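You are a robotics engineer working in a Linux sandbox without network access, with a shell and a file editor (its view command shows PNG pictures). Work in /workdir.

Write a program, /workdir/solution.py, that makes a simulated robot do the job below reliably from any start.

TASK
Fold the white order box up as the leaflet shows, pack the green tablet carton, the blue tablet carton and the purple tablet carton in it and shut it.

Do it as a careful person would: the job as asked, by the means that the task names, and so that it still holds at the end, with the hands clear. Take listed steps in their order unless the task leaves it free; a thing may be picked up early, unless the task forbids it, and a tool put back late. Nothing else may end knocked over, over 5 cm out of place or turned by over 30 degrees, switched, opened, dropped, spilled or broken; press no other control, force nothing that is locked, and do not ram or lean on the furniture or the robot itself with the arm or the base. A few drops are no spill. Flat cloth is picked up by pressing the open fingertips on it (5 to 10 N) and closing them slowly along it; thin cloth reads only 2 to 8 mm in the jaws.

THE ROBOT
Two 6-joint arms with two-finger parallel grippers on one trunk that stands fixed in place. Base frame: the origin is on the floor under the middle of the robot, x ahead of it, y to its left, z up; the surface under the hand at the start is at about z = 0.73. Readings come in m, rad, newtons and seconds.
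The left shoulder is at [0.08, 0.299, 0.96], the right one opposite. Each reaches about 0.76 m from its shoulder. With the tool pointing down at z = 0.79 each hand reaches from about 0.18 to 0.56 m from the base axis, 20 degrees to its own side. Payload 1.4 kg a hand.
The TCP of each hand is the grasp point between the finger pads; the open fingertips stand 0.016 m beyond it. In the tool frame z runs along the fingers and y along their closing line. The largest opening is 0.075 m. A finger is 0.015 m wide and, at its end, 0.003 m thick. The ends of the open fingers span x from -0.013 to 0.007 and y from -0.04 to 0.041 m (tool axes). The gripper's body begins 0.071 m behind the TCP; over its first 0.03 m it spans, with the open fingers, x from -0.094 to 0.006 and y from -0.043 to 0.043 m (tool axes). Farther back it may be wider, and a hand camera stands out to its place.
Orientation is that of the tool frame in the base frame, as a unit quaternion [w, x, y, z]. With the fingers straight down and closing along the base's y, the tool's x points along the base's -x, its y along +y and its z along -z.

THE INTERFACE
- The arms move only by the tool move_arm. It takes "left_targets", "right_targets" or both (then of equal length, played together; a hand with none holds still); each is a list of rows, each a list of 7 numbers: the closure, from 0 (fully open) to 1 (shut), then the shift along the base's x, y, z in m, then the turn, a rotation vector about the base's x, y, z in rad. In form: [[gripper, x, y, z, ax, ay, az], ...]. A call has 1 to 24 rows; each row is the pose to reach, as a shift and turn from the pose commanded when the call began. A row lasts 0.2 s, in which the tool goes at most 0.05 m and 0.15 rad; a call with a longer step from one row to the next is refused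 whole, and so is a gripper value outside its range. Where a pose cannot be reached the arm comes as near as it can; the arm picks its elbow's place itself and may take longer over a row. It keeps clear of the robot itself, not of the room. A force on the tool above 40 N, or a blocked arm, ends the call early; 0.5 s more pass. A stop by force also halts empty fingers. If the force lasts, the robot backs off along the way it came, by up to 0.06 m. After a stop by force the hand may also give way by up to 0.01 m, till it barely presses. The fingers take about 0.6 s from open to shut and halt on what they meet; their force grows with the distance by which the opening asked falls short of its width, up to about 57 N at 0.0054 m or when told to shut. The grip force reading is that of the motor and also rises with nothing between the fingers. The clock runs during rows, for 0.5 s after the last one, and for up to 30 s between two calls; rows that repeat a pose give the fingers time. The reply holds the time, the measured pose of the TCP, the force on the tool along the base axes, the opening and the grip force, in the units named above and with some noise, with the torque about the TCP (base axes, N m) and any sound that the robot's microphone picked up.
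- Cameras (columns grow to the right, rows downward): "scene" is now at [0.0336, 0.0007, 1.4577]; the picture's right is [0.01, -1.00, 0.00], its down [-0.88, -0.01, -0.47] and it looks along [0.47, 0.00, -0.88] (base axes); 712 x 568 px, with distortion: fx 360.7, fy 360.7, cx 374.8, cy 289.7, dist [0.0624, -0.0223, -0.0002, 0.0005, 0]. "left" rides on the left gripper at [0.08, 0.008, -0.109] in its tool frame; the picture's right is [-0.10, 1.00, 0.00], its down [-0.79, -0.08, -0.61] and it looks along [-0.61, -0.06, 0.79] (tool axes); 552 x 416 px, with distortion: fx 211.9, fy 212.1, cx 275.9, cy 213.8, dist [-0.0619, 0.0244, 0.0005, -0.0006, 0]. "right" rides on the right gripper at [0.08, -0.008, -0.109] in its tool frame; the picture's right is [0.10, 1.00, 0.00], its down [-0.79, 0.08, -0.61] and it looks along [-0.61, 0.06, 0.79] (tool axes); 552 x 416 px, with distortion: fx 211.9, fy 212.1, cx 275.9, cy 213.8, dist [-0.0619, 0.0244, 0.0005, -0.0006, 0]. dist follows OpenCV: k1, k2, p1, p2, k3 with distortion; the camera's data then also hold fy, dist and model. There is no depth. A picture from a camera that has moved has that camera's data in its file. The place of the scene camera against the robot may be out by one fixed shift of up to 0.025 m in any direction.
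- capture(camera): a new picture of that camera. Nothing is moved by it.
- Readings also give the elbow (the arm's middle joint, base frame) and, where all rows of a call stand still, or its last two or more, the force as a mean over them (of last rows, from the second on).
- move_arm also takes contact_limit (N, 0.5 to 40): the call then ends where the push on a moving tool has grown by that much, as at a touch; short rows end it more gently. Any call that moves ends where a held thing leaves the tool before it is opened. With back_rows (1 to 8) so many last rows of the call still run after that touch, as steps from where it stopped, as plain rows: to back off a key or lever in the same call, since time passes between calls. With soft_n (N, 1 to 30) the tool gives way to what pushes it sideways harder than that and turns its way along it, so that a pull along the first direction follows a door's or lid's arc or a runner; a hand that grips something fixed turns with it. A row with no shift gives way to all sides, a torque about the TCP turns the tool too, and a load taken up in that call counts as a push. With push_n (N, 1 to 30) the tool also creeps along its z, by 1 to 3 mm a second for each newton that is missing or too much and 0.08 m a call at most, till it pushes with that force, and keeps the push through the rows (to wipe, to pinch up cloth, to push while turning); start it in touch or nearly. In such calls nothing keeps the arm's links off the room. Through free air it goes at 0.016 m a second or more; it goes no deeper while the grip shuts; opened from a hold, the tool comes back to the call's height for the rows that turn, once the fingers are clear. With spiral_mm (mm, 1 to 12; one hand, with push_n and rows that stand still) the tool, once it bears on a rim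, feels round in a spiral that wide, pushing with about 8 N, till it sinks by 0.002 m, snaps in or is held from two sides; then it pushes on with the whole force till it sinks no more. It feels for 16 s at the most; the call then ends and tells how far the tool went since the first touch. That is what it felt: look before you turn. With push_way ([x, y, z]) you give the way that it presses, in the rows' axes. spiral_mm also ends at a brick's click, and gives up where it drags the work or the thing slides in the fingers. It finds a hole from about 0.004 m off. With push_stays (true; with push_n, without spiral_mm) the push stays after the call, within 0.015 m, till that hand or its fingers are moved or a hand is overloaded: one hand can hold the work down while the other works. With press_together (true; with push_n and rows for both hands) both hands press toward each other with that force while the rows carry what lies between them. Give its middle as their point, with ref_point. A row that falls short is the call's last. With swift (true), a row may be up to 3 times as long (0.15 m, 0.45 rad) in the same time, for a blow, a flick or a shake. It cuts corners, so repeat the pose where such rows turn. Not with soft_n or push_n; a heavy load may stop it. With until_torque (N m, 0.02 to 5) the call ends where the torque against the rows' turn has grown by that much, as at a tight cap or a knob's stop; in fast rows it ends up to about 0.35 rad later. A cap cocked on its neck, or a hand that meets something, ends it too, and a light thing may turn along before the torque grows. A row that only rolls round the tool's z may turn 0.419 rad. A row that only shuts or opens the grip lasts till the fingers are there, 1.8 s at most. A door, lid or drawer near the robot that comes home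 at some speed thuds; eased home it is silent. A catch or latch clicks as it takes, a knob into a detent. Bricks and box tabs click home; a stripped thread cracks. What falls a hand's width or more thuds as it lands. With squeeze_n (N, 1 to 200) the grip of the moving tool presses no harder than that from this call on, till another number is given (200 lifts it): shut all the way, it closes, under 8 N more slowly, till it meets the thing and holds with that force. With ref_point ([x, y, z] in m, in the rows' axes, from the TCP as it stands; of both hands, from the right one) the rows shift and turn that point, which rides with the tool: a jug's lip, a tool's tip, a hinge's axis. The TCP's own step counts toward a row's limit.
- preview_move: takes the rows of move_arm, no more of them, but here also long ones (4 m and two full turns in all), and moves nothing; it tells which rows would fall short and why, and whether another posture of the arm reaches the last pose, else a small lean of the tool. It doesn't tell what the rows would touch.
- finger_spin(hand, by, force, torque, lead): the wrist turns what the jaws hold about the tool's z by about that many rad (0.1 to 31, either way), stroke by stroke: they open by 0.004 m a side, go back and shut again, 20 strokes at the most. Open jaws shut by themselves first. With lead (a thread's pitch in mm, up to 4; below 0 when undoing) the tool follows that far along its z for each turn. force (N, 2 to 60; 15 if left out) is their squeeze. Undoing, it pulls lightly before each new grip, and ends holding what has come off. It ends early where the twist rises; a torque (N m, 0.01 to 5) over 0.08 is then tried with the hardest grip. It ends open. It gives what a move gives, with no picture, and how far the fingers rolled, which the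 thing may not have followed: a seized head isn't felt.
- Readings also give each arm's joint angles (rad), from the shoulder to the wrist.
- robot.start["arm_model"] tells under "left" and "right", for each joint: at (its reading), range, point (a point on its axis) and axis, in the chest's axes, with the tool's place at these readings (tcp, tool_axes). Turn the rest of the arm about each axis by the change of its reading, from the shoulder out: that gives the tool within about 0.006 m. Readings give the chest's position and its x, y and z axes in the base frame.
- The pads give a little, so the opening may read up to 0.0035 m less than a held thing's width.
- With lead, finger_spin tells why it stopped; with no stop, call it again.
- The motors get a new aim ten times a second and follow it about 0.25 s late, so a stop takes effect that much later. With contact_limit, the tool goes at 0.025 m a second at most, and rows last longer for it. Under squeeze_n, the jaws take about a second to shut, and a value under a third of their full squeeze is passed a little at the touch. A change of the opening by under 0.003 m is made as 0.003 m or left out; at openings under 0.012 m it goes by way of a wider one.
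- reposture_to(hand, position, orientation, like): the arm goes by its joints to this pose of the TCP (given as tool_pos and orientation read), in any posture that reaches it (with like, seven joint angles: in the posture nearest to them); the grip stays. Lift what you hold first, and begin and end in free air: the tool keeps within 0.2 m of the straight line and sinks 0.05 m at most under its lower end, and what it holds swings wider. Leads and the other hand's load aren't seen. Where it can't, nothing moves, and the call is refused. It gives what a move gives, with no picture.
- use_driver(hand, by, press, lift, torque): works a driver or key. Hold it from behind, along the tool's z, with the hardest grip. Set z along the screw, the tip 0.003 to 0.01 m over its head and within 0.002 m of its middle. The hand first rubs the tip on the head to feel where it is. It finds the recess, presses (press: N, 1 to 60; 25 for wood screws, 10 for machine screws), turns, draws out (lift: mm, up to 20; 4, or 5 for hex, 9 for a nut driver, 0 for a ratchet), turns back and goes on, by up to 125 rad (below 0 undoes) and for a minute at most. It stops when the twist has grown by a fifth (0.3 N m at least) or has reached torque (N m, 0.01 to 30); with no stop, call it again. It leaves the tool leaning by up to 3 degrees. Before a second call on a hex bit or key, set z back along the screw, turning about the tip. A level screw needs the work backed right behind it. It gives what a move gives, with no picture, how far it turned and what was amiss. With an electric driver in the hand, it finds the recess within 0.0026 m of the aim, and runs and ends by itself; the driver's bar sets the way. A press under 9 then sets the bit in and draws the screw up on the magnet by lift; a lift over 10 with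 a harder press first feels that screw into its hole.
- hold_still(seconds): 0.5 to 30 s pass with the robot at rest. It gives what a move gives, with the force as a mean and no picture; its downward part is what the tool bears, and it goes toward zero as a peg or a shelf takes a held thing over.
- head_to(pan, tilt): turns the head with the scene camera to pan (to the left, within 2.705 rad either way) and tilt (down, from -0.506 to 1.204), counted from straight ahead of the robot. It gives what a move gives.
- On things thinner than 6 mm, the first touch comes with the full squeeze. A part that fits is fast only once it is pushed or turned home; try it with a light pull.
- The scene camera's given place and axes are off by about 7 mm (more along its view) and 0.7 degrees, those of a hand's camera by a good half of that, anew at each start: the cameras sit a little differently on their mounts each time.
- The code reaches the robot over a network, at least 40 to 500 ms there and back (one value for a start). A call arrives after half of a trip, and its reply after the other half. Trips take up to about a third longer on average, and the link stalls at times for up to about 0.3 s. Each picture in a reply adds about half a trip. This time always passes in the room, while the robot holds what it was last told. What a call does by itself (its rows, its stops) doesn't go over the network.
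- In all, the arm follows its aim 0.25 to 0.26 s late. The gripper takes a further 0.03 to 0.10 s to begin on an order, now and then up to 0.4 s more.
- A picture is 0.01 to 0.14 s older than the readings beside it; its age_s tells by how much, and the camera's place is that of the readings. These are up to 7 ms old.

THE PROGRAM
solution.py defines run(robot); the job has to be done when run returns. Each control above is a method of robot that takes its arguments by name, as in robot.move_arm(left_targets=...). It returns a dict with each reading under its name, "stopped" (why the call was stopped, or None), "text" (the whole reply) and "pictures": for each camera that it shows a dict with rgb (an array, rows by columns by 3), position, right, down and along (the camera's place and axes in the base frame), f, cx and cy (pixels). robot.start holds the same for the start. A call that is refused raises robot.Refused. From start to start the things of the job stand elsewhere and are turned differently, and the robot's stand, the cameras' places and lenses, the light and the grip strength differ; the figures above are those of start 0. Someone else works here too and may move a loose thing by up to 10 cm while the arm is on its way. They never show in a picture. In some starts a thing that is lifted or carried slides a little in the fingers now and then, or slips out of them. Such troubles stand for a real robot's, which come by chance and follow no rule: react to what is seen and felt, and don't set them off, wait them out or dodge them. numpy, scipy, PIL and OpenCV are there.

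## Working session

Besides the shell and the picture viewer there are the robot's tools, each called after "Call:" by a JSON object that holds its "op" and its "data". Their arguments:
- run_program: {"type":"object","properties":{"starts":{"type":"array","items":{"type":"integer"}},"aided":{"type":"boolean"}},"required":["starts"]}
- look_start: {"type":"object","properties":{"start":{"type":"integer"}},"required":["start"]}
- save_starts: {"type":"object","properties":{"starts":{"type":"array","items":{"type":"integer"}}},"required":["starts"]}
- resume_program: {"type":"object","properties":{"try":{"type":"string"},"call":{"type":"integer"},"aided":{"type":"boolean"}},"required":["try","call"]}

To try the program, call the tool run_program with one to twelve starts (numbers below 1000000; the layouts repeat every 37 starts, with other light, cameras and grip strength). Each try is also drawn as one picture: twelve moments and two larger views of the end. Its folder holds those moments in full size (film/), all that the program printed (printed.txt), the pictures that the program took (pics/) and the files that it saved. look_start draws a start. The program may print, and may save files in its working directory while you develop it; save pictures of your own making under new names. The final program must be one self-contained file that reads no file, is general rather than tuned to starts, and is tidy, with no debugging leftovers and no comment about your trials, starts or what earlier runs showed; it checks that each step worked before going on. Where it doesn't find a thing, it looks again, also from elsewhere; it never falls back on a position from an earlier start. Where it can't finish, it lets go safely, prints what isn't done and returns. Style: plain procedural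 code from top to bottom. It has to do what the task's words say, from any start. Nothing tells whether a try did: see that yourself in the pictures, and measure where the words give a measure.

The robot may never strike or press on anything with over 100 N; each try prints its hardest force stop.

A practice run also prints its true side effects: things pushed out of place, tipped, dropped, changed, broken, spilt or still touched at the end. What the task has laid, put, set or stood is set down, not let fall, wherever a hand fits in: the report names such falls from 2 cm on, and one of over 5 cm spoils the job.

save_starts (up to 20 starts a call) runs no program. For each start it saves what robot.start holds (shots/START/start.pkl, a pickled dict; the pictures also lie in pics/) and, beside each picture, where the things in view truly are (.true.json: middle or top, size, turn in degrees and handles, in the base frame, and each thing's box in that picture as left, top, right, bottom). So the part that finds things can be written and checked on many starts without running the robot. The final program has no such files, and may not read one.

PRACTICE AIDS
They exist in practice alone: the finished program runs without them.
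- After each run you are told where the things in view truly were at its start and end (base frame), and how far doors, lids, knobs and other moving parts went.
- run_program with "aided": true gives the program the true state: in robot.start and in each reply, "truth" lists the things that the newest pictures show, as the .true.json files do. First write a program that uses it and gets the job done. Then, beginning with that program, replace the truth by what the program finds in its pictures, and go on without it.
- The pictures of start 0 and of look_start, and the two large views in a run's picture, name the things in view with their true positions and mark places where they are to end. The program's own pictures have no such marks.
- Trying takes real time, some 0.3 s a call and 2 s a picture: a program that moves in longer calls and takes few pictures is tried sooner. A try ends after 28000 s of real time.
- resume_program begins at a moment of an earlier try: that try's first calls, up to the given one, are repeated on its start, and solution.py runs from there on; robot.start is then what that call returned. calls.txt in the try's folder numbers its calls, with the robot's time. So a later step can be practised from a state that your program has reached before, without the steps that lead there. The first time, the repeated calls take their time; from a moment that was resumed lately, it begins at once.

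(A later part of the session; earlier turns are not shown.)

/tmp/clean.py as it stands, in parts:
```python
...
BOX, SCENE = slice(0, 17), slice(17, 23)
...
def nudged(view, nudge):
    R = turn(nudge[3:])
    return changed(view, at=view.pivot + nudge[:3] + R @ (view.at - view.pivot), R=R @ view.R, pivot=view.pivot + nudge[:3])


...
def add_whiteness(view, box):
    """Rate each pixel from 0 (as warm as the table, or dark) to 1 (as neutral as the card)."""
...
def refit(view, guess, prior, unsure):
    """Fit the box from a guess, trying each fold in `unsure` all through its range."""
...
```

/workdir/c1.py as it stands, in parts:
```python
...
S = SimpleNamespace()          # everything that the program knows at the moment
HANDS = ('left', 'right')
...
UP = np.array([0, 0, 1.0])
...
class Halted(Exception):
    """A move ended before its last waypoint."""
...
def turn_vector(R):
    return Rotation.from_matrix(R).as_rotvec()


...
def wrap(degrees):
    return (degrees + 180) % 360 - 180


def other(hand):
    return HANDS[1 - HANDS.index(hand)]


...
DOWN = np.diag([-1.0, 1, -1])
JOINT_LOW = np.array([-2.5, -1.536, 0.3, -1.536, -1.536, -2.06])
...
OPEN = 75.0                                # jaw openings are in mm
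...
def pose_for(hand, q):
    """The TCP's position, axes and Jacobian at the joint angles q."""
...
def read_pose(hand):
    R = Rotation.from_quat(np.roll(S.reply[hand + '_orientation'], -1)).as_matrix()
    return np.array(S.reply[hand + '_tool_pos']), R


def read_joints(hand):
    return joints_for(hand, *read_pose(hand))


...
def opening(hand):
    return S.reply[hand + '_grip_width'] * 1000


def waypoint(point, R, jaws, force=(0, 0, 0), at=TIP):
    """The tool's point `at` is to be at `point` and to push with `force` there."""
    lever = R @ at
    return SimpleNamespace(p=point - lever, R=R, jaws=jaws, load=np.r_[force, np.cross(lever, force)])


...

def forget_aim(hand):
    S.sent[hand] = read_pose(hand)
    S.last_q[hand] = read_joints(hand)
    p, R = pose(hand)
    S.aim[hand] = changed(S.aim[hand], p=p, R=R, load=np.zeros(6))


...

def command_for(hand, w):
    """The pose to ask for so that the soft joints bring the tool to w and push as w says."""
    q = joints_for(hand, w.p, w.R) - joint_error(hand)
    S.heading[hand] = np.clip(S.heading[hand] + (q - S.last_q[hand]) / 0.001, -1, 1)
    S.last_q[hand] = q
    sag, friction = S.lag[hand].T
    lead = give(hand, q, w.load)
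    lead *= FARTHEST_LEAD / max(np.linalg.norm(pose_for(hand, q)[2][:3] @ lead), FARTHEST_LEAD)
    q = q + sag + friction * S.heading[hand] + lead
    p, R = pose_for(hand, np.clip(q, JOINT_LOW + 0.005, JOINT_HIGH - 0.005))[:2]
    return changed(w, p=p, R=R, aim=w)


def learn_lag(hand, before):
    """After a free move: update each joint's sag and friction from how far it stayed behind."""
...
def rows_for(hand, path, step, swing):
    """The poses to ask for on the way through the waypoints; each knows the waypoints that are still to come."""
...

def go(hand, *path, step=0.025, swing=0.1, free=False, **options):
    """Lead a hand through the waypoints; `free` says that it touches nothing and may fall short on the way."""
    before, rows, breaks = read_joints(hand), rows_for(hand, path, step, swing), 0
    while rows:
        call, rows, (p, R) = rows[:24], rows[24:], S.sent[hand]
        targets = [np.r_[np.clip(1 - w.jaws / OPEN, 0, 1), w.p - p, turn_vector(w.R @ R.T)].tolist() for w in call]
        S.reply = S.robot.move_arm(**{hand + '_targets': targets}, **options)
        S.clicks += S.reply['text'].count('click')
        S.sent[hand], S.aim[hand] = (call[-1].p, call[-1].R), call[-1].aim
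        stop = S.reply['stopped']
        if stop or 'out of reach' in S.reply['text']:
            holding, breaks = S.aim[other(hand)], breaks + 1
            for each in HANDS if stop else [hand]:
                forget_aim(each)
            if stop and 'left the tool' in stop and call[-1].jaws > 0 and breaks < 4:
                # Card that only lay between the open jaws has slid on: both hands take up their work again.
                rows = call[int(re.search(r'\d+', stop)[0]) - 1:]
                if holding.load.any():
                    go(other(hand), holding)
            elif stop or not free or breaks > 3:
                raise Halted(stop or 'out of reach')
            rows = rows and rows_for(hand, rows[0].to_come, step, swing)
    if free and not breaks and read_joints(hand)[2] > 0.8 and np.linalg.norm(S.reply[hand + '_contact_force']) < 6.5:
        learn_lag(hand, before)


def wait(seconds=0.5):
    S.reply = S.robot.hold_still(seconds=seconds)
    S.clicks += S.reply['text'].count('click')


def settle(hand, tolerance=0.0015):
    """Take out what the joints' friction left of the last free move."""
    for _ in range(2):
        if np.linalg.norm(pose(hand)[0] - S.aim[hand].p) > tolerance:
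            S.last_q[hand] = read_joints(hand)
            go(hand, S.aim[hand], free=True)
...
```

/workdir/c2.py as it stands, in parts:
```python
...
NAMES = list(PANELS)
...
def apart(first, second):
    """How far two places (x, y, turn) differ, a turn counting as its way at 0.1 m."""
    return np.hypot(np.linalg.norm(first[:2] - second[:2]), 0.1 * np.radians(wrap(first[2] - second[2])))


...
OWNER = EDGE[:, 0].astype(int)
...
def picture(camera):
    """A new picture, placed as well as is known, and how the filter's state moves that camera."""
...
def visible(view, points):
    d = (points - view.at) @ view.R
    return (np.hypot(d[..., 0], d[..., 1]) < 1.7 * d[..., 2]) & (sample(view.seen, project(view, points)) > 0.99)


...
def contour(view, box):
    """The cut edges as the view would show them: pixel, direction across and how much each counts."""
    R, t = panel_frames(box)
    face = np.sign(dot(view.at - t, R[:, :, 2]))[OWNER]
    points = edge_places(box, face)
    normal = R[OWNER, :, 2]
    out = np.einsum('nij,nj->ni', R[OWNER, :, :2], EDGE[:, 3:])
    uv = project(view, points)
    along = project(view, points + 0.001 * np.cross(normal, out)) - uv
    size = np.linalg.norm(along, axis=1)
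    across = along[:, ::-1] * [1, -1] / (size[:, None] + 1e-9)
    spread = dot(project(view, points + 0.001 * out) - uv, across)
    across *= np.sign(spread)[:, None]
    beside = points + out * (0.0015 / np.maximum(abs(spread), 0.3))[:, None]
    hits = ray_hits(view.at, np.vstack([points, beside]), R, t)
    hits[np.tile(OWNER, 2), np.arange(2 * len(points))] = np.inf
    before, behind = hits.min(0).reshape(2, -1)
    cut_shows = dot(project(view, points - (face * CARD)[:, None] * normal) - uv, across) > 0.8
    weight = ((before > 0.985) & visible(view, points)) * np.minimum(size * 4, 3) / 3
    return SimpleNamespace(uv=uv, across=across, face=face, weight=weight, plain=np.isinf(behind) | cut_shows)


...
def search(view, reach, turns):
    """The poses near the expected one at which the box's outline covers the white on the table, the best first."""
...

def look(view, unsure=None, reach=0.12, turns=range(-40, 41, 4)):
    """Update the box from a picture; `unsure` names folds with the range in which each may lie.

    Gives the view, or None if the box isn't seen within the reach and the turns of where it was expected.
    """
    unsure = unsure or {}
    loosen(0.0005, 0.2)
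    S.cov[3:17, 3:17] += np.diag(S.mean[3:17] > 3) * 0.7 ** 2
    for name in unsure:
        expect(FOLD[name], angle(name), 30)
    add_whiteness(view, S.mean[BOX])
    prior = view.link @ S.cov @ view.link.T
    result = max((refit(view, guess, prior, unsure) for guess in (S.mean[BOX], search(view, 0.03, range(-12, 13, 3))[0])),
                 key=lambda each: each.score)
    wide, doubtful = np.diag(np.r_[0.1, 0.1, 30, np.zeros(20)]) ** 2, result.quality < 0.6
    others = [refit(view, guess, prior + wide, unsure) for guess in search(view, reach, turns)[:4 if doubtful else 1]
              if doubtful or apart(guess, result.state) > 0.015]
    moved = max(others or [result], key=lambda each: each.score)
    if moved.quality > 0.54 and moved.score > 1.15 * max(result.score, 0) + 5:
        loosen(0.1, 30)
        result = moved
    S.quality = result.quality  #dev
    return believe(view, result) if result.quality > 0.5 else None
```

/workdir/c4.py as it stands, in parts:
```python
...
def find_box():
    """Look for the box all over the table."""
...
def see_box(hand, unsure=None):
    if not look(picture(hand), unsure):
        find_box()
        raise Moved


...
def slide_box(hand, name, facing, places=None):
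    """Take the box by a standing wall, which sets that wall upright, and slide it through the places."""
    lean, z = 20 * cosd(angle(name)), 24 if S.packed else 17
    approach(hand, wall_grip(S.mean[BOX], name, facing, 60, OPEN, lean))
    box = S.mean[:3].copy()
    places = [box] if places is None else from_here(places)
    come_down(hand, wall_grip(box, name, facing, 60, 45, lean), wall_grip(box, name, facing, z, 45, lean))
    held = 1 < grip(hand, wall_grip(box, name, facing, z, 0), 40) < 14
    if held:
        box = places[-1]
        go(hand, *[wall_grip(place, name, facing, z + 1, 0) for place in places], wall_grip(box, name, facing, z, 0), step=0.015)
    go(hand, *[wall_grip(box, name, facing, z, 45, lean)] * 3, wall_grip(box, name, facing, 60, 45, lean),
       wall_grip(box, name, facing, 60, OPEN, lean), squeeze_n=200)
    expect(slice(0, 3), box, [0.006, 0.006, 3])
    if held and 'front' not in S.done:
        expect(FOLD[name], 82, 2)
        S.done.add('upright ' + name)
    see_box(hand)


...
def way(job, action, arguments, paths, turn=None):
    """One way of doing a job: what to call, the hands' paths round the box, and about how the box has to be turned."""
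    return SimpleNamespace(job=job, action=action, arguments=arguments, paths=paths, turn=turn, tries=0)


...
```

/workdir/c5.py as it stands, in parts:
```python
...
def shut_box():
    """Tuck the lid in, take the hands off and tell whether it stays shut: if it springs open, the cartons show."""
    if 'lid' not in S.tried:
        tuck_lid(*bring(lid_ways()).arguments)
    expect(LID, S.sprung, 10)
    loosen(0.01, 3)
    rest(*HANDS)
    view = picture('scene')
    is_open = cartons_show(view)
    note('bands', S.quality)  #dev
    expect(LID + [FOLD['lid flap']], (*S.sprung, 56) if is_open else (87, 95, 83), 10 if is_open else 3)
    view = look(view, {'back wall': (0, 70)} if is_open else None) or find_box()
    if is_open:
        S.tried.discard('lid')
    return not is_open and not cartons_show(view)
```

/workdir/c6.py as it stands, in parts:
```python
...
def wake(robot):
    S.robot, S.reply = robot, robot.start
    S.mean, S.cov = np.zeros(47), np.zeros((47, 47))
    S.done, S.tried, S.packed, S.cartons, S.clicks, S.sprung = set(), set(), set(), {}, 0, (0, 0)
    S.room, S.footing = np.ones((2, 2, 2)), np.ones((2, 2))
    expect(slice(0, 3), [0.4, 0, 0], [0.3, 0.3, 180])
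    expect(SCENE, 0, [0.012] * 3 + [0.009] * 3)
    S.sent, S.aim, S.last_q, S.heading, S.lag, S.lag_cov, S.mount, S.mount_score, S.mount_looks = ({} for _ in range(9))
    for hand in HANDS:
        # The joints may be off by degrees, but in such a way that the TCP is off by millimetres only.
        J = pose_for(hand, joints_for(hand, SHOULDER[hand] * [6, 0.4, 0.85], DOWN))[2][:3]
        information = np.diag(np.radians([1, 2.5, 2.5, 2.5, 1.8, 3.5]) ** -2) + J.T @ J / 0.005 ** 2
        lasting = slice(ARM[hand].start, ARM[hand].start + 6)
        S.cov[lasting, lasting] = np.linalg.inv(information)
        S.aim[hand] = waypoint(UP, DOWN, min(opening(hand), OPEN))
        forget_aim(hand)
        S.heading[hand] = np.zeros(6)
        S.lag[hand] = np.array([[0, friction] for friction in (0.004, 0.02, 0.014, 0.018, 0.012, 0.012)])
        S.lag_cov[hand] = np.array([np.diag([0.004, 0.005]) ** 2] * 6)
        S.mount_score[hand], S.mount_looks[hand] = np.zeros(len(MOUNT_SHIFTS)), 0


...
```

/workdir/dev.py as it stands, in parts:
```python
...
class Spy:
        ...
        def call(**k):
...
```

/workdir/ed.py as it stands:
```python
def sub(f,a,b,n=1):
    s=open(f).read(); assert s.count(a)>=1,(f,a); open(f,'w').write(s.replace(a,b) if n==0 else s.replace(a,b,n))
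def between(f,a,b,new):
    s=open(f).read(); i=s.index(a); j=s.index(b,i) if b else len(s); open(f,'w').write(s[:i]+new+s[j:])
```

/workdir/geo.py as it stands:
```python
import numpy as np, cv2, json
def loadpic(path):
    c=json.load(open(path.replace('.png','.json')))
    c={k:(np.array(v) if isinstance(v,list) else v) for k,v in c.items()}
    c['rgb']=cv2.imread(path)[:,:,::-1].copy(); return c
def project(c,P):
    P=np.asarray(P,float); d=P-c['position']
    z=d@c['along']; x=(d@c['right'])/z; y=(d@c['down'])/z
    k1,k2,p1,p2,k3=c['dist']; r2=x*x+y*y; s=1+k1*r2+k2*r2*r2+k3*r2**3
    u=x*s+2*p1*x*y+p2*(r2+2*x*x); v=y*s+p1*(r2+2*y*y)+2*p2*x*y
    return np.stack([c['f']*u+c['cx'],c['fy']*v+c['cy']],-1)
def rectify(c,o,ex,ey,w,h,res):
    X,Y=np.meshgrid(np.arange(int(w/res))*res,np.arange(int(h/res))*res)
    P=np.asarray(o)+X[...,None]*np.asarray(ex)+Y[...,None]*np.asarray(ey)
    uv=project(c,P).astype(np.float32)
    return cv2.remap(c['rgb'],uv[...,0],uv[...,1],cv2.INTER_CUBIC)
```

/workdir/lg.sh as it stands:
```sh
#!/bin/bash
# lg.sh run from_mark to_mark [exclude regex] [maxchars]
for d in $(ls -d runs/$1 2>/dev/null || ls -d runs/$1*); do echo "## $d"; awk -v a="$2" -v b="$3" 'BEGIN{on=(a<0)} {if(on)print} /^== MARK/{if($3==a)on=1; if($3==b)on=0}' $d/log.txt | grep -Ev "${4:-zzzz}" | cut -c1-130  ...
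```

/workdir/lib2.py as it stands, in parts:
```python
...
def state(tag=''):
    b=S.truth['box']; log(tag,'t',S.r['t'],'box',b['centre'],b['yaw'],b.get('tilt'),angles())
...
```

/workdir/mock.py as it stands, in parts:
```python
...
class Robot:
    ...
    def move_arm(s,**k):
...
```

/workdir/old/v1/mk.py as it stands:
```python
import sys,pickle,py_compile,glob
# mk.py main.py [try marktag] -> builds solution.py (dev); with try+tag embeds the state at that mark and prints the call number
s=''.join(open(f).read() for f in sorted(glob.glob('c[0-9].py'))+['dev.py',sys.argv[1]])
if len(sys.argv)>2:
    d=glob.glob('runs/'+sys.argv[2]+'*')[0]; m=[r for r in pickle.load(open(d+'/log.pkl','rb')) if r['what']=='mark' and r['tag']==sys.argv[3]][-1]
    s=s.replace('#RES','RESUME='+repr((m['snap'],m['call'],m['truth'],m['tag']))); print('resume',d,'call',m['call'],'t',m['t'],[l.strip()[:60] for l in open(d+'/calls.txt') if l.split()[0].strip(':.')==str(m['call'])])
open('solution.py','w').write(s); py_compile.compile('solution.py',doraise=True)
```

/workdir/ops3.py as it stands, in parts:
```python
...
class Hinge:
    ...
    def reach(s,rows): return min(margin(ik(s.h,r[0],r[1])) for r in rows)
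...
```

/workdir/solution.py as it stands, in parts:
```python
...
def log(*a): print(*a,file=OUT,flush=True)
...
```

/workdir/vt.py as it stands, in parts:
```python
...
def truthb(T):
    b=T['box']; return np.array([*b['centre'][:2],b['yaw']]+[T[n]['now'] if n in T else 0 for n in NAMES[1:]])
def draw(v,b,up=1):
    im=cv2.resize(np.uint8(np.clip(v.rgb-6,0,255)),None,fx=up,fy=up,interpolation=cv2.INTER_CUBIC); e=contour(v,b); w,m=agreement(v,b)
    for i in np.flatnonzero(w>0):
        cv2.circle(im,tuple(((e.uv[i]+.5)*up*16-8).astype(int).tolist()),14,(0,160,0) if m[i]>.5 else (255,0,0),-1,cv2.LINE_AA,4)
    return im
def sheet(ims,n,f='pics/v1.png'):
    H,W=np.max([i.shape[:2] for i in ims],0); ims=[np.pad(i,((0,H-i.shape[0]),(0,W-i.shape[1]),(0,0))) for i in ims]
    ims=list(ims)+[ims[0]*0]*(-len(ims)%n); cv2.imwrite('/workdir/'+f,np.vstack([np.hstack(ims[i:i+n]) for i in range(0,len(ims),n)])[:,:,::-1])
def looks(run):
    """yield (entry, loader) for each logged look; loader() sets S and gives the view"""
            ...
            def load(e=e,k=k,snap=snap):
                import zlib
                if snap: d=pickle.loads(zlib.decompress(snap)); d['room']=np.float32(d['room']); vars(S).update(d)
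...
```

```bash
cd /workdir && cat vt.py; cat te.py; cat > tz.py <<'E'
from vt import *
import glob
Q={'scene':[],'hand':[]}
for d in sorted(glob.glob('runs/07[0-9]_start*')+glob.glob('runs/08*_start*')):
    try: L=pickle.load(open(d+'/log.pkl','rb'))
    except Exception: continue
    for e in L:
        if e['what']=='look' and e['truth']:
            b=e['truth']['box']; err=np.hypot(np.linalg.norm(e['post'][:2]-b['centre'][:2]),0.1*np.radians(wrap(e['post'][2]-b['yaw'])))
            Q['scene' if e['view0']['camera']=='scene' else 'hand'].append((e['q'],err,d[5:],e['call']))
for k,v in Q.items():
    q=np.array([x[0] for x in v]); print(k,len(q),np.percentile(q,[0,1,5,25,50,75]).round(2))
    print([(round(a,2),round(b*1000),c,d) for a,b,c,d in sorted(v) if (a<0.62 if k=='scene' else a<0.52) and not c.startswith('080_start146')][:40])
    print('bad',[(round(a,2),round(b*1000),c,d) for a,b,c,d in v if b>0.02 and a>0.5][:30])
E
python3 tz.py
```

```text
import numpy as np, cv2, pickle, json, glob, os, sys, time
np.set_printoptions(precision=4,suppress=True,linewidth=200)
for _f in sorted(glob.glob('/workdir/c[0-9].py')): exec(compile(open(_f).read(),_f,'exec'))
import geo
def truthb(T):
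    b=T['box']; return np.array([*b['centre'][:2],b['yaw']]+[T[n]['now'] if n in T else 0 for n in NAMES[1:]])
def draw(v,b,up=1):
    im=cv2.resize(np.uint8(np.clip(v.rgb-6,0,255)),None,fx=up,fy=up,interpolation=cv2.INTER_CUBIC); e=contour(v,b); w,m=agreement(v,b)
    for i in np.flatnonzero(w>0):
        cv2.circle(im,tuple(((e.uv[i]+.5)*up*16-8).astype(int).tolist()),14,(0,160,0) if m[i]>.5 else (255,0,0),-1,cv2.LINE_AA,4)
    return im
def sheet(ims,n,f='pics/v1.png'):
    H,W=np.max([i.shape[:2] for i in ims],0); ims=[np.pad(i,((0,H-i.shape[0]),(0,W-i.shape[1]),(0,0))) for i in ims]
    ims=list(ims)+[ims[0]*0]*(-len(ims)%n); cv2.imwrite('/workdir/'+f,np.vstack([np.hstack(ims[i:i+n]) for i in range(0,len(ims),n)])[:,:,::-1])
def looks(run):
    """yield (entry, loader) for each logged look; loader() sets S and gives the view"""
    L=pickle.load(open(f'/workdir/runs/{run}/log.pkl','rb')); fs=sorted(glob.glob(f'/workdir/runs/{run}/pics/*.png'),key=lambda f:int(os.path.basename(f).split('_')[0]))
    caps=[e for e in L if e['what']=='capture']; fs=fs[len(fs)-len(caps):]; k=-1; snap=None; out=[]
    for e in L:
        if e['what']=='capture': k+=1
        if e['what']=='mark': snap=e['snap']
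        if e['what'] in('look','carton'):
            def load(e=e,k=k,snap=snap):
                import zlib
                if snap: d=pickle.loads(zlib.decompress(snap)); d['room']=np.float32(d['room']); vars(S).update(d)
                else: S.room,S.footing=np.ones((2,2,2)),np.ones((2,2))
                v=develop({**caps[k]['pic'],'rgb':cv2.imread(fs[k])[:,:,::-1]})
                if e['what']=='look': S.mean,S.cov=e['pre'][0].copy(),e['pre'][1].copy(); return changed(v,**e['view0'])
                S.mean[BOX]=e['box']; return changed(v,**e['view'])
            out.append((e,load))
    return out
from vt import *
def trace(run,a,b):
    L=pickle.load(open(f'runs/{run}/log.pkl','rb')); print('##',run)
    for i,e in enumerate(L):
        if e['what']=='look': S.mean=e['post']
        if e['what']!='move_arm' or not a<=e['call']<=b: continue
        S.reply=e; h=[k[:-8] for k in e['args'] if 'targets' in k][0]
        p,R=pose(h); t=[in_box_frame(np.r_[(p+R@TIP+s*R[:,1]*opening(h)/2000)[:2],0])[:2].round() for s in(1,-1)]
        bx=e['box']
        print(e['call'],h[0],*t,'z%d'%((p+R@TIP)[2]*1000-730),'w%d G%d'%(opening(h),e[h+'_grasp_force']),(np.array(e[h+'_contact_force'])@about(UP,S.mean[2])).round().astype(int),in_box_frame(np.r_[bx['centre'][:2],bx['yaw']]).round(),{k:v for k,v in e['tr'].items() if k in sys.argv[4].split(',')}.values(),(e['stopped'] or '')[:30])
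trace(sys.argv[1],int(sys.argv[2]),int(sys.argv[3]))
scene 139 [0.13 0.57 0.67 0.72 0.77 0.82]
[(np.float64(0.13), 216, '080_start136', 702), (np.float64(0.55), 163, '080_start140', 758), (np.float64(0.61), 6, '074_start3', 273), (np.float64(0.61), 8, '073_start34', 891)]
bad [(np.float64(0.75), 22, '074_start3', 5), (np.float64(0.7), 20, '078_start112', 5), (np.float64(0.81), 25, '078_start120', 5), (np.float64(0.84), 21, '078_start128', 6), (np.float64(0.83), 26, '080_start138', 5), (np.float64(0.77), 31, '080_start139', 5), (np.float64(0.55), 163, '080_start140', 758)]
hand 2464 [0.19 0.55 0.64 0.76 0.81 0.84]
[(np.float64(0.19), 71, '074_start3', 269), (np.float64(0.48), 3, '080_start138', 219), (np.float64(0.49), 2, '080_start138', 211), (np.float64(0.51), 6, '080_start143', 911)]
bad [(np.float64(0.58), 64, '080_start146', 803)]
```

```bash
cd /workdir && cat > tv1.py <<'E'
from vt import *
ims=[]
for run,calls in (('080_start146',(779,795)),('080_start143',(911,)),('080_start138',(211,))):
    for e,load in looks(run):
        if e['what']=='look' and e['call'] in calls:
            v=load(); add_whiteness(v,S.mean[BOX]); b=S.mean[BOX].copy(); prior=v.link@S.cov@v.link.T
            r=refit(v,b,prior,e['a'][0] or {} if e['a'] else {}); print(run,e['call'],r.quality,r.state[:17].round(2),truthb(e['truth']).round(2))
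            ims.append(draw(nudged(v,r.state[17:]),r.state[BOX]))
sheet(ims,2)
E
rm -f pics/v1.png; python3 tv1.py
```

```text
080_start146 779 0.3864931272385668 [   0.35    0.03 -355.01   90.43   91.42   87.55   88.49   86.34   85.9    91.83   81.47   98.21   52.45   46.58   97.86   90.12   64.13] [ 0.35  0.03  6.   89.3  89.3  89.5  89.5  86.9  86.1  89.3  90.6  88.4  51.3  50.1  91.   87.1  68.5 ]
080_start146 795 0.4118859896076293 [   0.35    0.03 -355.04   90.24   91.31   87.53   88.23   86.34   85.62   91.81   81.22   97.95   51.87   46.83   97.85   90.07   64.28] [ 0.35  0.03  6.   89.3  89.3  89.5  89.5  86.9  86.1  89.3  90.6  88.4  51.3  50.1  91.   87.1  68.5 ]
080_start143 911 0.5144931246232985 [  0.38   0.08 358.82  90.27  89.81  87.96  88.52  89.07  85.4   89.91  81.33  97.21  59.12  43.69  99.76  98.37  61.41] [ 0.38  0.07 -2.   91.3  89.8  89.5  89.5  89.2  87.1  89.3  95.1  83.9  51.4  48.1  97.1  89.5  71.4 ]
080_start138 211 0.4857855596384714 [   0.41   -0.08 -124.54   70.25   85.43    0.      0.     89.      0.      0.      0.      0.      0.      0.      0.      0.      0.  ] [   0.41   -0.08 -125.     68.8    84.7    -7.7    -7.8    88.6    -7.8     0.4    -0.     -0.     -0.      0.2     0.4     0.1    -0.  ]
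```

View /workdir/pics/v1.png

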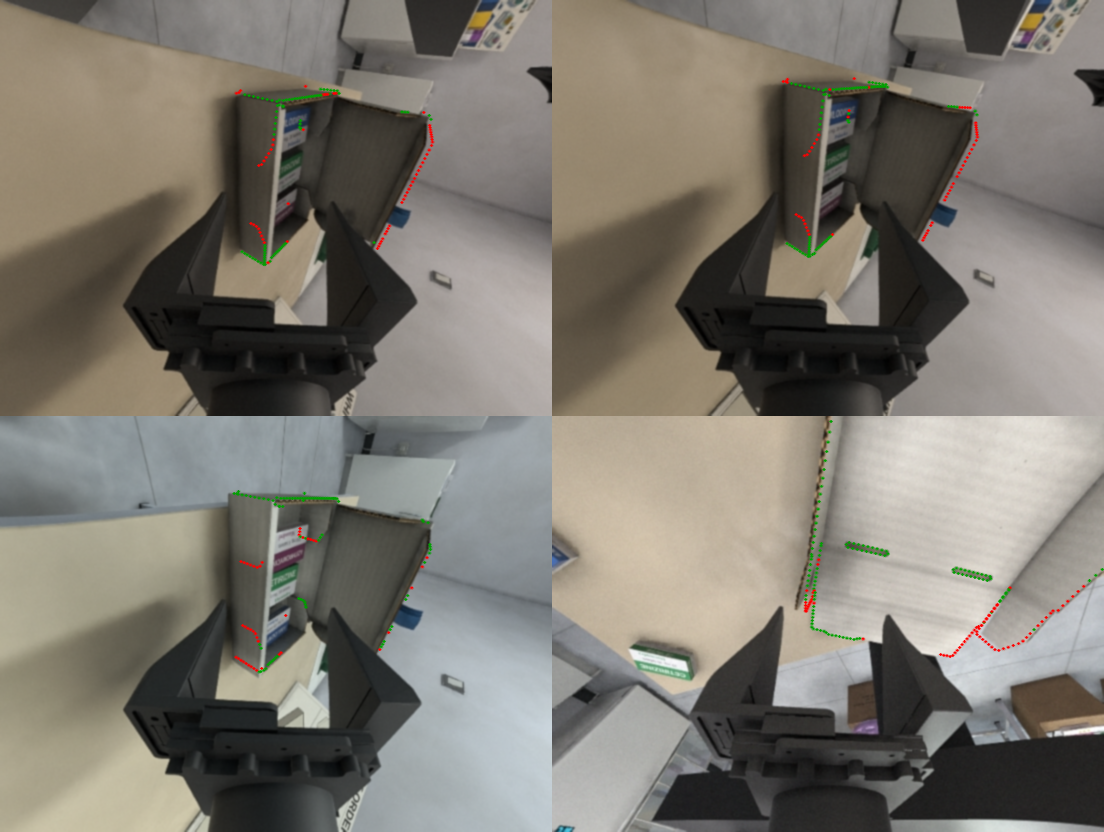

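```bash
cd /workdir && mkdir -p old/v080 && cp c[1-6].py dev.py old/v080/ && cat > e1.py <<'E'
from ed import *
sub('c1.py',"""def forget_aim(hand):
    S.sent[hand] = read_pose(hand)
    S.last_q""","""def forget_aim(hand):
    S.last_q""")
between('c1.py',"def go(hand,","def wait(",'''def go(hand, *path, step=0.025, swing=0.1, free=False, **options):
    """Lead a hand through the waypoints; `free` says that it touches nothing and may fall short on the way."""
    before, rows, breaks = read_joints(hand), rows_for(hand, path, step, swing), 0
    while rows:
        call, (p, R) = rows[:24], S.sent[hand]
        targets = [np.r_[np.clip(1 - w.jaws / OPEN, 0, 1), w.p - p, turn_vector(w.R @ R.T)].tolist() for w in call]
        S.reply = S.robot.move_arm(**{hand + '_targets': targets}, **options)
        S.clicks += S.reply['text'].count('click')
        stop, short = S.reply['stopped'], re.search(r'out of reach.*?row (\\d+).*?short by ([\\d.]+) m', S.reply['text'])
        count = int(short[1]) if short else len(call)          # a row that falls short is the call's last
        last = call[count - 1]
        S.sent[hand], S.aim[hand] = (last.p, last.R), last.aim
        if stop:
            holding, breaks = S.aim[other(hand)], breaks + 1
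            for each in HANDS:
                S.sent[each] = read_pose(each)
                forget_aim(each)
            if 'left the tool' not in stop or last.jaws <= 0 or breaks > 3:
                raise Halted(stop)
            # Card that only lay between the open jaws has slid on: both hands take up their work again.
            if holding.load.any():
                go(other(hand), holding)
            rows = rows_for(hand, rows[int(re.search(r'\\d+', stop)[0]) - 1].to_come, step, swing)
        elif short and float(short[2]) > 0.002:
            S.sent[hand], breaks = pose_for(hand, read_joints(hand) + lag(hand))[:2], breaks + 1
            forget_aim(hand)
            if not free or breaks > 3:
                raise Halted('out of reach')
            rows = rows[24:] and rows_for(hand, rows[24].to_come, step, swing)
        else:
            rows = rows[count:]
    if free and not breaks and read_joints(hand)[2] > 0.8 and np.linalg.norm(S.reply[hand + '_contact_force']) < 6.5:
        learn_lag(hand, before)


''')
sub('c1.py',"""def command_for(hand, w):""",'''def lag(hand):
    """How far the joints stay behind their commands through sag and friction."""
    return S.lag[hand][:, 0] + S.lag[hand][:, 1] * S.heading[hand]


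def command_for(hand, w):''')
sub('c1.py',"""    sag, friction = S.lag[hand].T
""","")
sub('c1.py',"""    q = q + sag + friction * S.heading[hand] + lead
    p, R = pose_for(hand, np.clip(q, JOINT_LOW""","""    p, R = pose_for(hand, np.clip(q + lag(hand) + lead, JOINT_LOW""")
sub('c6.py',"""        S.aim[hand] = waypoint(UP, DOWN, min(opening(hand), OPEN))
""","""        S.sent[hand], S.aim[hand] = read_pose(hand), waypoint(UP, DOWN, min(opening(hand), OPEN))
""")
sub('c4.py',"24 if S.packed else 17","29 if S.packed else 17")
sub('c2.py',"""    weight = ((before > 0.985) & visible(view, points)) * np.minimum(size * 4, 3) / 3
""","""    tucked = ('front' in S.done) & np.char.endswith(NAMES, 'front ear')[OWNER]
    weight = ((before > 0.985) & visible(view, points) & ~tucked) * np.minimum(size * 4, 3) / 3
""")
sub('c2.py',"def look(view, unsure=None, reach=0.12, turns=range(-40, 41, 4)):","def look(view, unsure=None, reach=0.12, turns=range(-40, 41, 4), least=0.5):")
sub('c2.py',"if result.quality > 0.5 else None","if result.quality > least else None")
sub('c4.py',"""    if not look(picture(hand), unsure):
        find_box()
        raise Moved
""",'''    """Look at the box with a hand's camera; a poor view will do once the box has been found in place from elsewhere."""
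    before = S.mean[:3].copy()
    if not look(picture(hand), unsure, least=0.33 if S.confirmed else 0.5):
        find_box()
        S.confirmed = apart(before, S.mean) < 0.015
        raise Moved
    S.confirmed = False
''')
sub('c5.py',"""{'back wall': (0, 70)} if is_open else None) or find_box()""","""{'back wall': (0, 70)} if is_open else None, least=0.62) or find_box()""")
sub('c6.py',"S.done, S.tried, S.packed, S.cartons, S.clicks, S.sprung = set(), set(), set(), {}, 0, (0, 0)","""S.done, S.tried, S.packed, S.cartons = set(), set(), set(), {}
    S.clicks, S.sprung, S.confirmed = 0, (0, 0), False""")
E
python3 e1.py; sed -i 's/else: S.room,S.footing=np.ones((2,2,2)),np.ones((2,2))/else: S.room,S.footing,S.done=np.ones((2,2,2)),np.ones((2,2)),set()/' vt.py; python3 tv1.py | cut -c1-50; grep -h "stopped" -r runs/080_start136/log.txt | head -3; python3 - <<'E'
import pickle,glob,collections,re
C=collections.Counter()
for d in glob.glob('/workdir/runs/07[5-9]_start*')+glob.glob('/workdir/runs/08*_start*'):
    try: L=pickle.load(open(d+'/log.pkl','rb'))
    except Exception: continue
    for e in L:
        if e['what']=='move_arm' and e['stopped']: C[re.sub(r'\d+','N',e['stopped'])[:260]+(' OOR' if 'out of reach' in e['text'] else '')]+=1
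for k,v in C.items(): print(v,k)
E
```

```text
080_start146 779 0.5051989431323037 [   0.35    0.
080_start146 795 0.5197235882270569 [   0.35    0.
080_start143 911 0.5724411579445812 [  0.38   0.08
080_start138 211 0.4857855596384714 [   0.41   -0.
   !! 709 come_down stopped in row 5 (right hand): the force on the tool passed its limit at 40 N (the reading []
48 stopped in row N (right hand): the held thing left the tool; the commanded pose is now the measured one
41 stopped in row N (left hand): the held thing left the tool; the commanded pose is now the measured one
1 stopped in row N (right hand): the arm was blocked (hand on something outside); the commanded pose is now the measured one
4 stopped in row N (right hand): the force on the tool passed its limit at N N (the readings are from after the stop); the commanded pose is now the measured one
```

```bash
cd /workdir && cat > e1.py <<'E'
from ed import *
sub('c1.py',"rows = rows[24:] and rows_for(hand, rows[24].to_come, step, swing)","rows = rows_for(hand, last.to_come[1:], step, swing)")
E
python3 e1.py; cat mk.py; cat mock.py; python3 mock.py 058_start39 -1 2>&1 | tail -5; grep -a MARK runs/080_start1{36,40,43,46}/log.txt | grep -E 'MARK (6|7)' | cut -c1-70
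```

```text
import os,sys,pickle,py_compile,glob
# mk.py UNTIL SIMT [try stage]... -> builds solution.py (dev); embeds the states at those marks (picked by robot time) and prints the call numbers
s=''.join(open(f).read() for f in sorted(glob.glob('c[0-9].py'))+['dev.py']+os.environ.get('X','').split()).replace('UNTIL=99; SIMT=2400',f'UNTIL={sys.argv[1]}; SIMT={sys.argv[2]}')
R={}
for t,st in zip(sys.argv[3::2],sys.argv[4::2]):
    d=glob.glob('runs/'+t)[0]; m=[r for r in pickle.load(open(d+'/log.pkl','rb')) if r['what']=='mark' and str(r['tag'])==st][-1]
    R[m['t']]=(m['snap'],m['call'],m['truth'],m['tag']); print('resume',d,'call',m['call'],'t',m['t'])
if R: s=s.replace('#RES','RESUME='+repr(R))
open('solution.py','w').write(s); py_compile.compile('solution.py',doraise=True)
# mock.py RUNDIR [stage] : kinematic dry run of solution.py from that run's mark (vision replaced by guesses); stage -1 = from the start with run 058's picture
import sys,pickle,json,glob,os,time,numpy as np,geo
from types import SimpleNamespace as NS
from scipy.spatial.transform import Rotation as Rot
d=os.path.abspath(glob.glob('runs/'+sys.argv[1])[0]); stage=int(sys.argv[2]); n=int(d.split('start')[1])%37; st=pickle.load(open(f'shots/{n}/start.pkl','rb')); L=pickle.load(open(d+'/log.pkl','rb'))
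tr=[r for r in L if r['what']=='look'][-1 if stage<0 else 0]['truth']
if stage>=0:
    m=[r for r in L if r['what']=='mark' and r['tag']==stage][-1]; st.update([r for r in L if r.get('call')==m['call'] and 'left_tool_pos' in r or r['what'] in('move_arm','hold_still') and r['call']<=m['call']][-1]); st['t']=0; [st.pop(k,0) for k in('what','call','args','tr','box')]
class Robot:
    class Refused(Exception): pass
    start=st; r=dict(st); calls=0; held=dict(left=0,right=0)
    def move_arm(s,**k):
        S=G['S']; s.r=dict(s.r,stopped=None,text='t:'); s.calls+=1
        for h in('left','right'):
            rows=k.get(h+'_targets')
            if not rows: continue
            A=np.vstack([np.zeros(7),rows]); assert len(rows)<=24 and A[:,0].min()>=0 and A[:,0].max()<=1 and np.isfinite(A).all()
            assert np.linalg.norm(np.diff(A[:,1:4],axis=0),axis=1).max()<=.05,'long step'
            assert (Rot.from_rotvec(A[1:,4:])*Rot.from_rotvec(A[:-1,4:]).inv()).magnitude().max()<=.15,'long turn'
            q=S.last_q[h]; p,R=G['pose_for'](h,q)[:2]
            if G['joint_margin'](q)<0.02: G['log']('MOCK out of range',h,q.round(2),[f.name for f in G['traceback'].extract_stack()][-6:-3])
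            if .075*(1-A[-1,0])>s.held[h]: s.held[h]=0
            s.r[h+'_tool_pos']=list(p); s.r[h+'_orientation']=list(np.roll(Rot.from_matrix(R).as_quat(),1)); s.r[h+'_grip_width']=max(s.held[h],.075*(1-A[-1,0])); n=len(rows)
        s.r['t']=round(s.r['t']+n*.2+.7,1); return s.r
    def capture(s,camera): return dict(pictures=st['pictures'])
    def hold_still(s,seconds): s.r=dict(s.r,t=s.r['t']+seconds); return s.r
    def head_to(s,**k): return s.r
def fake(view,unsure=None,reach=.03,turns=None):
    S=G['S']; S.quality=1
    if reach>.2 and not S.done: b=tr['box']; S.mean[:3]=[*b['centre'][:2],b['yaw']]
    for name,(lo,hi) in (unsure or {}).items():
        S.mean[G['FOLD'][name]]=G['FLAPS'][name][5]+14 if name in G['FLAPS'] and hi==105 else 88 if 'ear' in name or lo>40 else 30
    return view
def carton(view,name,place,reach,swing=0):
    G['S'].quality=1; t=tr.get(name+' tablet carton'); return place if reach<.2 else t and np.r_[t['centre'][:2],t['yaw']]
def grip(h,w,f):
    G['S'].clicks+=1; R.held[h]=.0386 if f==25 else .0025; G['go'](h,G['changed'](w,jaws=0)); return R.held[h]*1000
def survey(view):
    r=[r for r in L if r['what']=='picture'][-1]; v=G['changed'](G['develop'](geo.loadpic(sorted(glob.glob(d+'/pics/*scene.png'))[-1])),**r['view']); real(v)
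    S=G['S']; S.room[G['GROUND'][...,1]<-.44]=.1
os.makedirs('/tmp/mock/'+str(n),exist_ok=True); os.chdir('/tmp/mock/'+str(n)); G={}; exec(compile(open('/workdir/solution.py').read(),'solution.py','exec'),G); real=G['survey']
OPN=[int(os.environ.get("OPEN",0))]
def shows(v): OPN[0]-=1; return OPN[0]>=0
G.update(cartons_show=shows,locate=lambda v:NS(score=G['lid_fold']()),_look=fake,picture=lambda c:NS(at=0,R=0,pivot=0,link=0,camera=c),_fc=carton,grip=grip,survey=survey,UNTIL=99,SIMT=3000,lid_truth=lambda:'',RESUME={0:(m['snap'],0,{},stage)} if stage>=0 else None)
t0=time.time(); R=Robot(); G['run'](R); t=open('log.txt').read()
print(os.path.basename(d),'ERR' if 'Error' in t else 'ok',t.count('MOCK')+t.count('RANGE'),'warn',t.count(' leg '),'legs',R.calls,'calls',round(R.r['t']),'s cpu',round(time.time()-t0))
keys=sys.argv[3].split(',') if len(sys.argv)>3 else ['MOCK','Error','RANGE','tight']
print('|'.join([' '.join(l.split())[:200] for l in t.split('\n') if any(k in l for k in keys)])[:3500])
058_start39 ok 0 warn 8 legs 389 calls 871 s cpu 14

runs/080_start136/log.txt:== MARK 6 call 557 t 979 [  0.33   0.27 191.
runs/080_start136/log.txt:== MARK 7 call 659 t 1140 [  0.34   0.13 220
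runs/080_start140/log.txt:== MARK 6 call 588 t 1053 [   0.49    0.03 -
runs/080_start140/log.txt:== MARK 7 call 715 t 1269 [   0.38   -0.02 -
runs/080_start143/log.txt:== MARK 6 call 535 t 1043 [  0.4   -0.03 179
runs/080_start143/log.txt:== MARK 7 call 656 t 1276 [  0.4   -0.05 193
runs/080_start146/log.txt:== MARK 6 call 501 t 802 [   0.43   -0.12 -3
runs/080_start146/log.txt:== MARK 7 call 606 t 959 [   0.36   -0.07 -3
```

```bash
cd /workdir && python3 mk.py 8 500 080_start140 7 080_start146 7 080_start143 6
```

```text
resume runs/080_start140 call 715 t 1269.3
resume runs/080_start146 call 606 t 959.4
resume runs/080_start143 call 535 t 1042.6
```

Call:
{"op": "resume_program", "data": {"try": "080_start146", "call": 606, "aided": true}}

```text
start 146: the program ran to its end; ended at 1085 s after 87 calls; force stops 0; side effects: none; picture: runs/081_start146/film.png
truly, at the start (base frame, m): white order box middle [0.411, -0.022, 0.731], turned -125.0 degrees; green tablet carton middle [0.511, 0.238, 0.738], turned -92.0 degrees; white order box inside top [0.412, -0.023, 0.733], turned -125.0 degrees; blue tablet carton middle [0.604, 0.255, 0.738], turned 15.0 degrees; purple tablet carton middle [0.362, -0.245, 0.738], turned 145.0 degrees; white order box left front ear middle [0.407, 0.111, 0.731], turned to -0.0 degrees (shut 90.0, open 0.0); white order box right side middle [0.35, -0.11, 0.731], turned to 0.0 degrees (shut 90.0, open 0.0); white order box right front ear middle [0.285, -0.065, 0.731], turned to -0.0 degrees (shut 90.0, open 0.0); white order box right back ear middle [0.413, -0.153, 0.731], turned to 0.0 degrees (shut 90.0, open 0.0); white order box front wall middle [0.347, 0.022, 0.731], turned to -0.0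 degrees (shut 90.0, open 0.0); white order box inner wall middle [0.308, 0.049, 0.731], turned to 0.0 degrees (shut 90.0, open 0.0); white order box left side middle [0.472, 0.066, 0.731], turned to 0.0 degrees (shut 90.0, open 0.0); white order box wall top middle [0.328, 0.035, 0.731], turned to -0.0 degrees (shut 90.0, open 0.0); white order box back wall middle [0.475, -0.066, 0.731], turned to -0.0 degrees (shut 90.0, open 0.0); white order box right lid wing middle [0.481, -0.188, 0.731], turned to 0.0 degrees (shut 90.0, open 0.0); white order box lid middle [0.534, -0.107, 0.731], turned to -0.0 degrees (shut 90.0, open 0.0)
truly, at the end (base frame, m): white order box middle [0.385, 0.063, 0.731], turned 6.0 degrees; green tablet carton middle [0.383, 0.069, 0.741], turned 96.0 degrees; white order box inside top [0.385, 0.065, 0.733], turned 6.0 degrees; blue tablet carton middle [0.333, 0.064, 0.741], turned 96.0 degrees; purple tablet carton middle [0.438, 0.073, 0.741], turned -85.0 degrees; grooved post middle [0.443, -0.486, 0.794], turned -90.0 degrees; grooved post middle [0.443, -0.43, 0.794], turned -90.0 degrees; grooved post middle [0.443, -0.374, 0.794], turned -90.0 degrees; peg board middle [0.443, -0.43, 0.744], turned -90.0 degrees
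truly, parts that move: white order box left front ear turns from 90 (shut) to 0 (open) degrees: -0 at the start, -19.7 to 172 on the way, 89.5 at the end; white order box right side turns from 90 (shut) to 0 (open) degrees: 0 at the start, 0 to 146.3 on the way, 89.8 at the end; white order box right front ear turns from 90 (shut) to 0 (open) degrees: -0 at the start, -27.9 to 172 on the way, 89.5 at the end; white order box right back ear turns from 90 (shut) to 0 (open) degrees: 0 at the start, -27.9 to 171.7 on the way, 89.1 at the end; white order box front wall turns from 90 (shut) to 0 (open) degrees: -0 at the start, -0.3 to 90.6 on the way, 89.3 at the end; white order box inner wall turns from 90 (shut) to 0 (open) degrees: 0 at the start, -2.2 to 110.2 on the way, 86.9 at the end; white order box left side turns from 90 (shut) to 0 (open) degrees: 0 at the start, 0 to 142.9 on the way, 89.8 at the end; white order box wall top turns from 90 (shut) to 0 (open) degrees: -0 at the start, -0 to 98.2 on the way, 92.1 at the end
```

```bash
cd /workdir; ./lg.sh 081 -1 9
```

```text
## runs/081_start146
plan lid=0 18 [0.38 0.07 -352.7 ] legs 1|leg right left 1 [0.38 0.07 -352.7 ]|L 609 r q64 [1 -2 0]|grip 2.2|L 617 r q59 [1 3 1]|way (right, -1) [0.23]|L 620 r q68 [0 3 -0]|L 626 l q79 [3 0 -0]|grip 2.5|L 635 l q77 [2 0 -0] bw31/32 lid0/11|0 [-1 2] bw91 lid16 fl64 [-2 0 0]|1 [-1 2]|2 [2 -3]|over bw91 lid29 fl64 [-2 0 0]|stop 1 40|0 [2 -1] bw90 lid51 fl83 [0 -8 0]|1 [0 2]|2 [-1 1]|3 [-2 -1]|4 [-4 0] bw80 lid65 fl128 [0 -7 0]|5 [-2 -1]|6 [-1 -2]|7 [0 -4]|steered 4 [-40 51] bw84 lid74 fl129 [0 -7 0]|down 47|pressed bw90 lid94 fl92 [0 -7 0]|bands 0|L 693 s q70 [2 4 -1] wt82/92 iw99/87|== MARK 8 call 693 t 1085 [0.39 0.07 -354.52] Rs90 Ls90 Rfe90 Lfe90 Rbe89 Lbe90 fw89 wt92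 iw87 bw87 lid92 Rw93 Lw87 fl87|END 1085.2 Rs90 Ls90 Rfe90 Lfe90 Rbe89 Lbe90 fw89 wt92 iw87 bw87 lid92 Rw93 Lw87 fl87|
```

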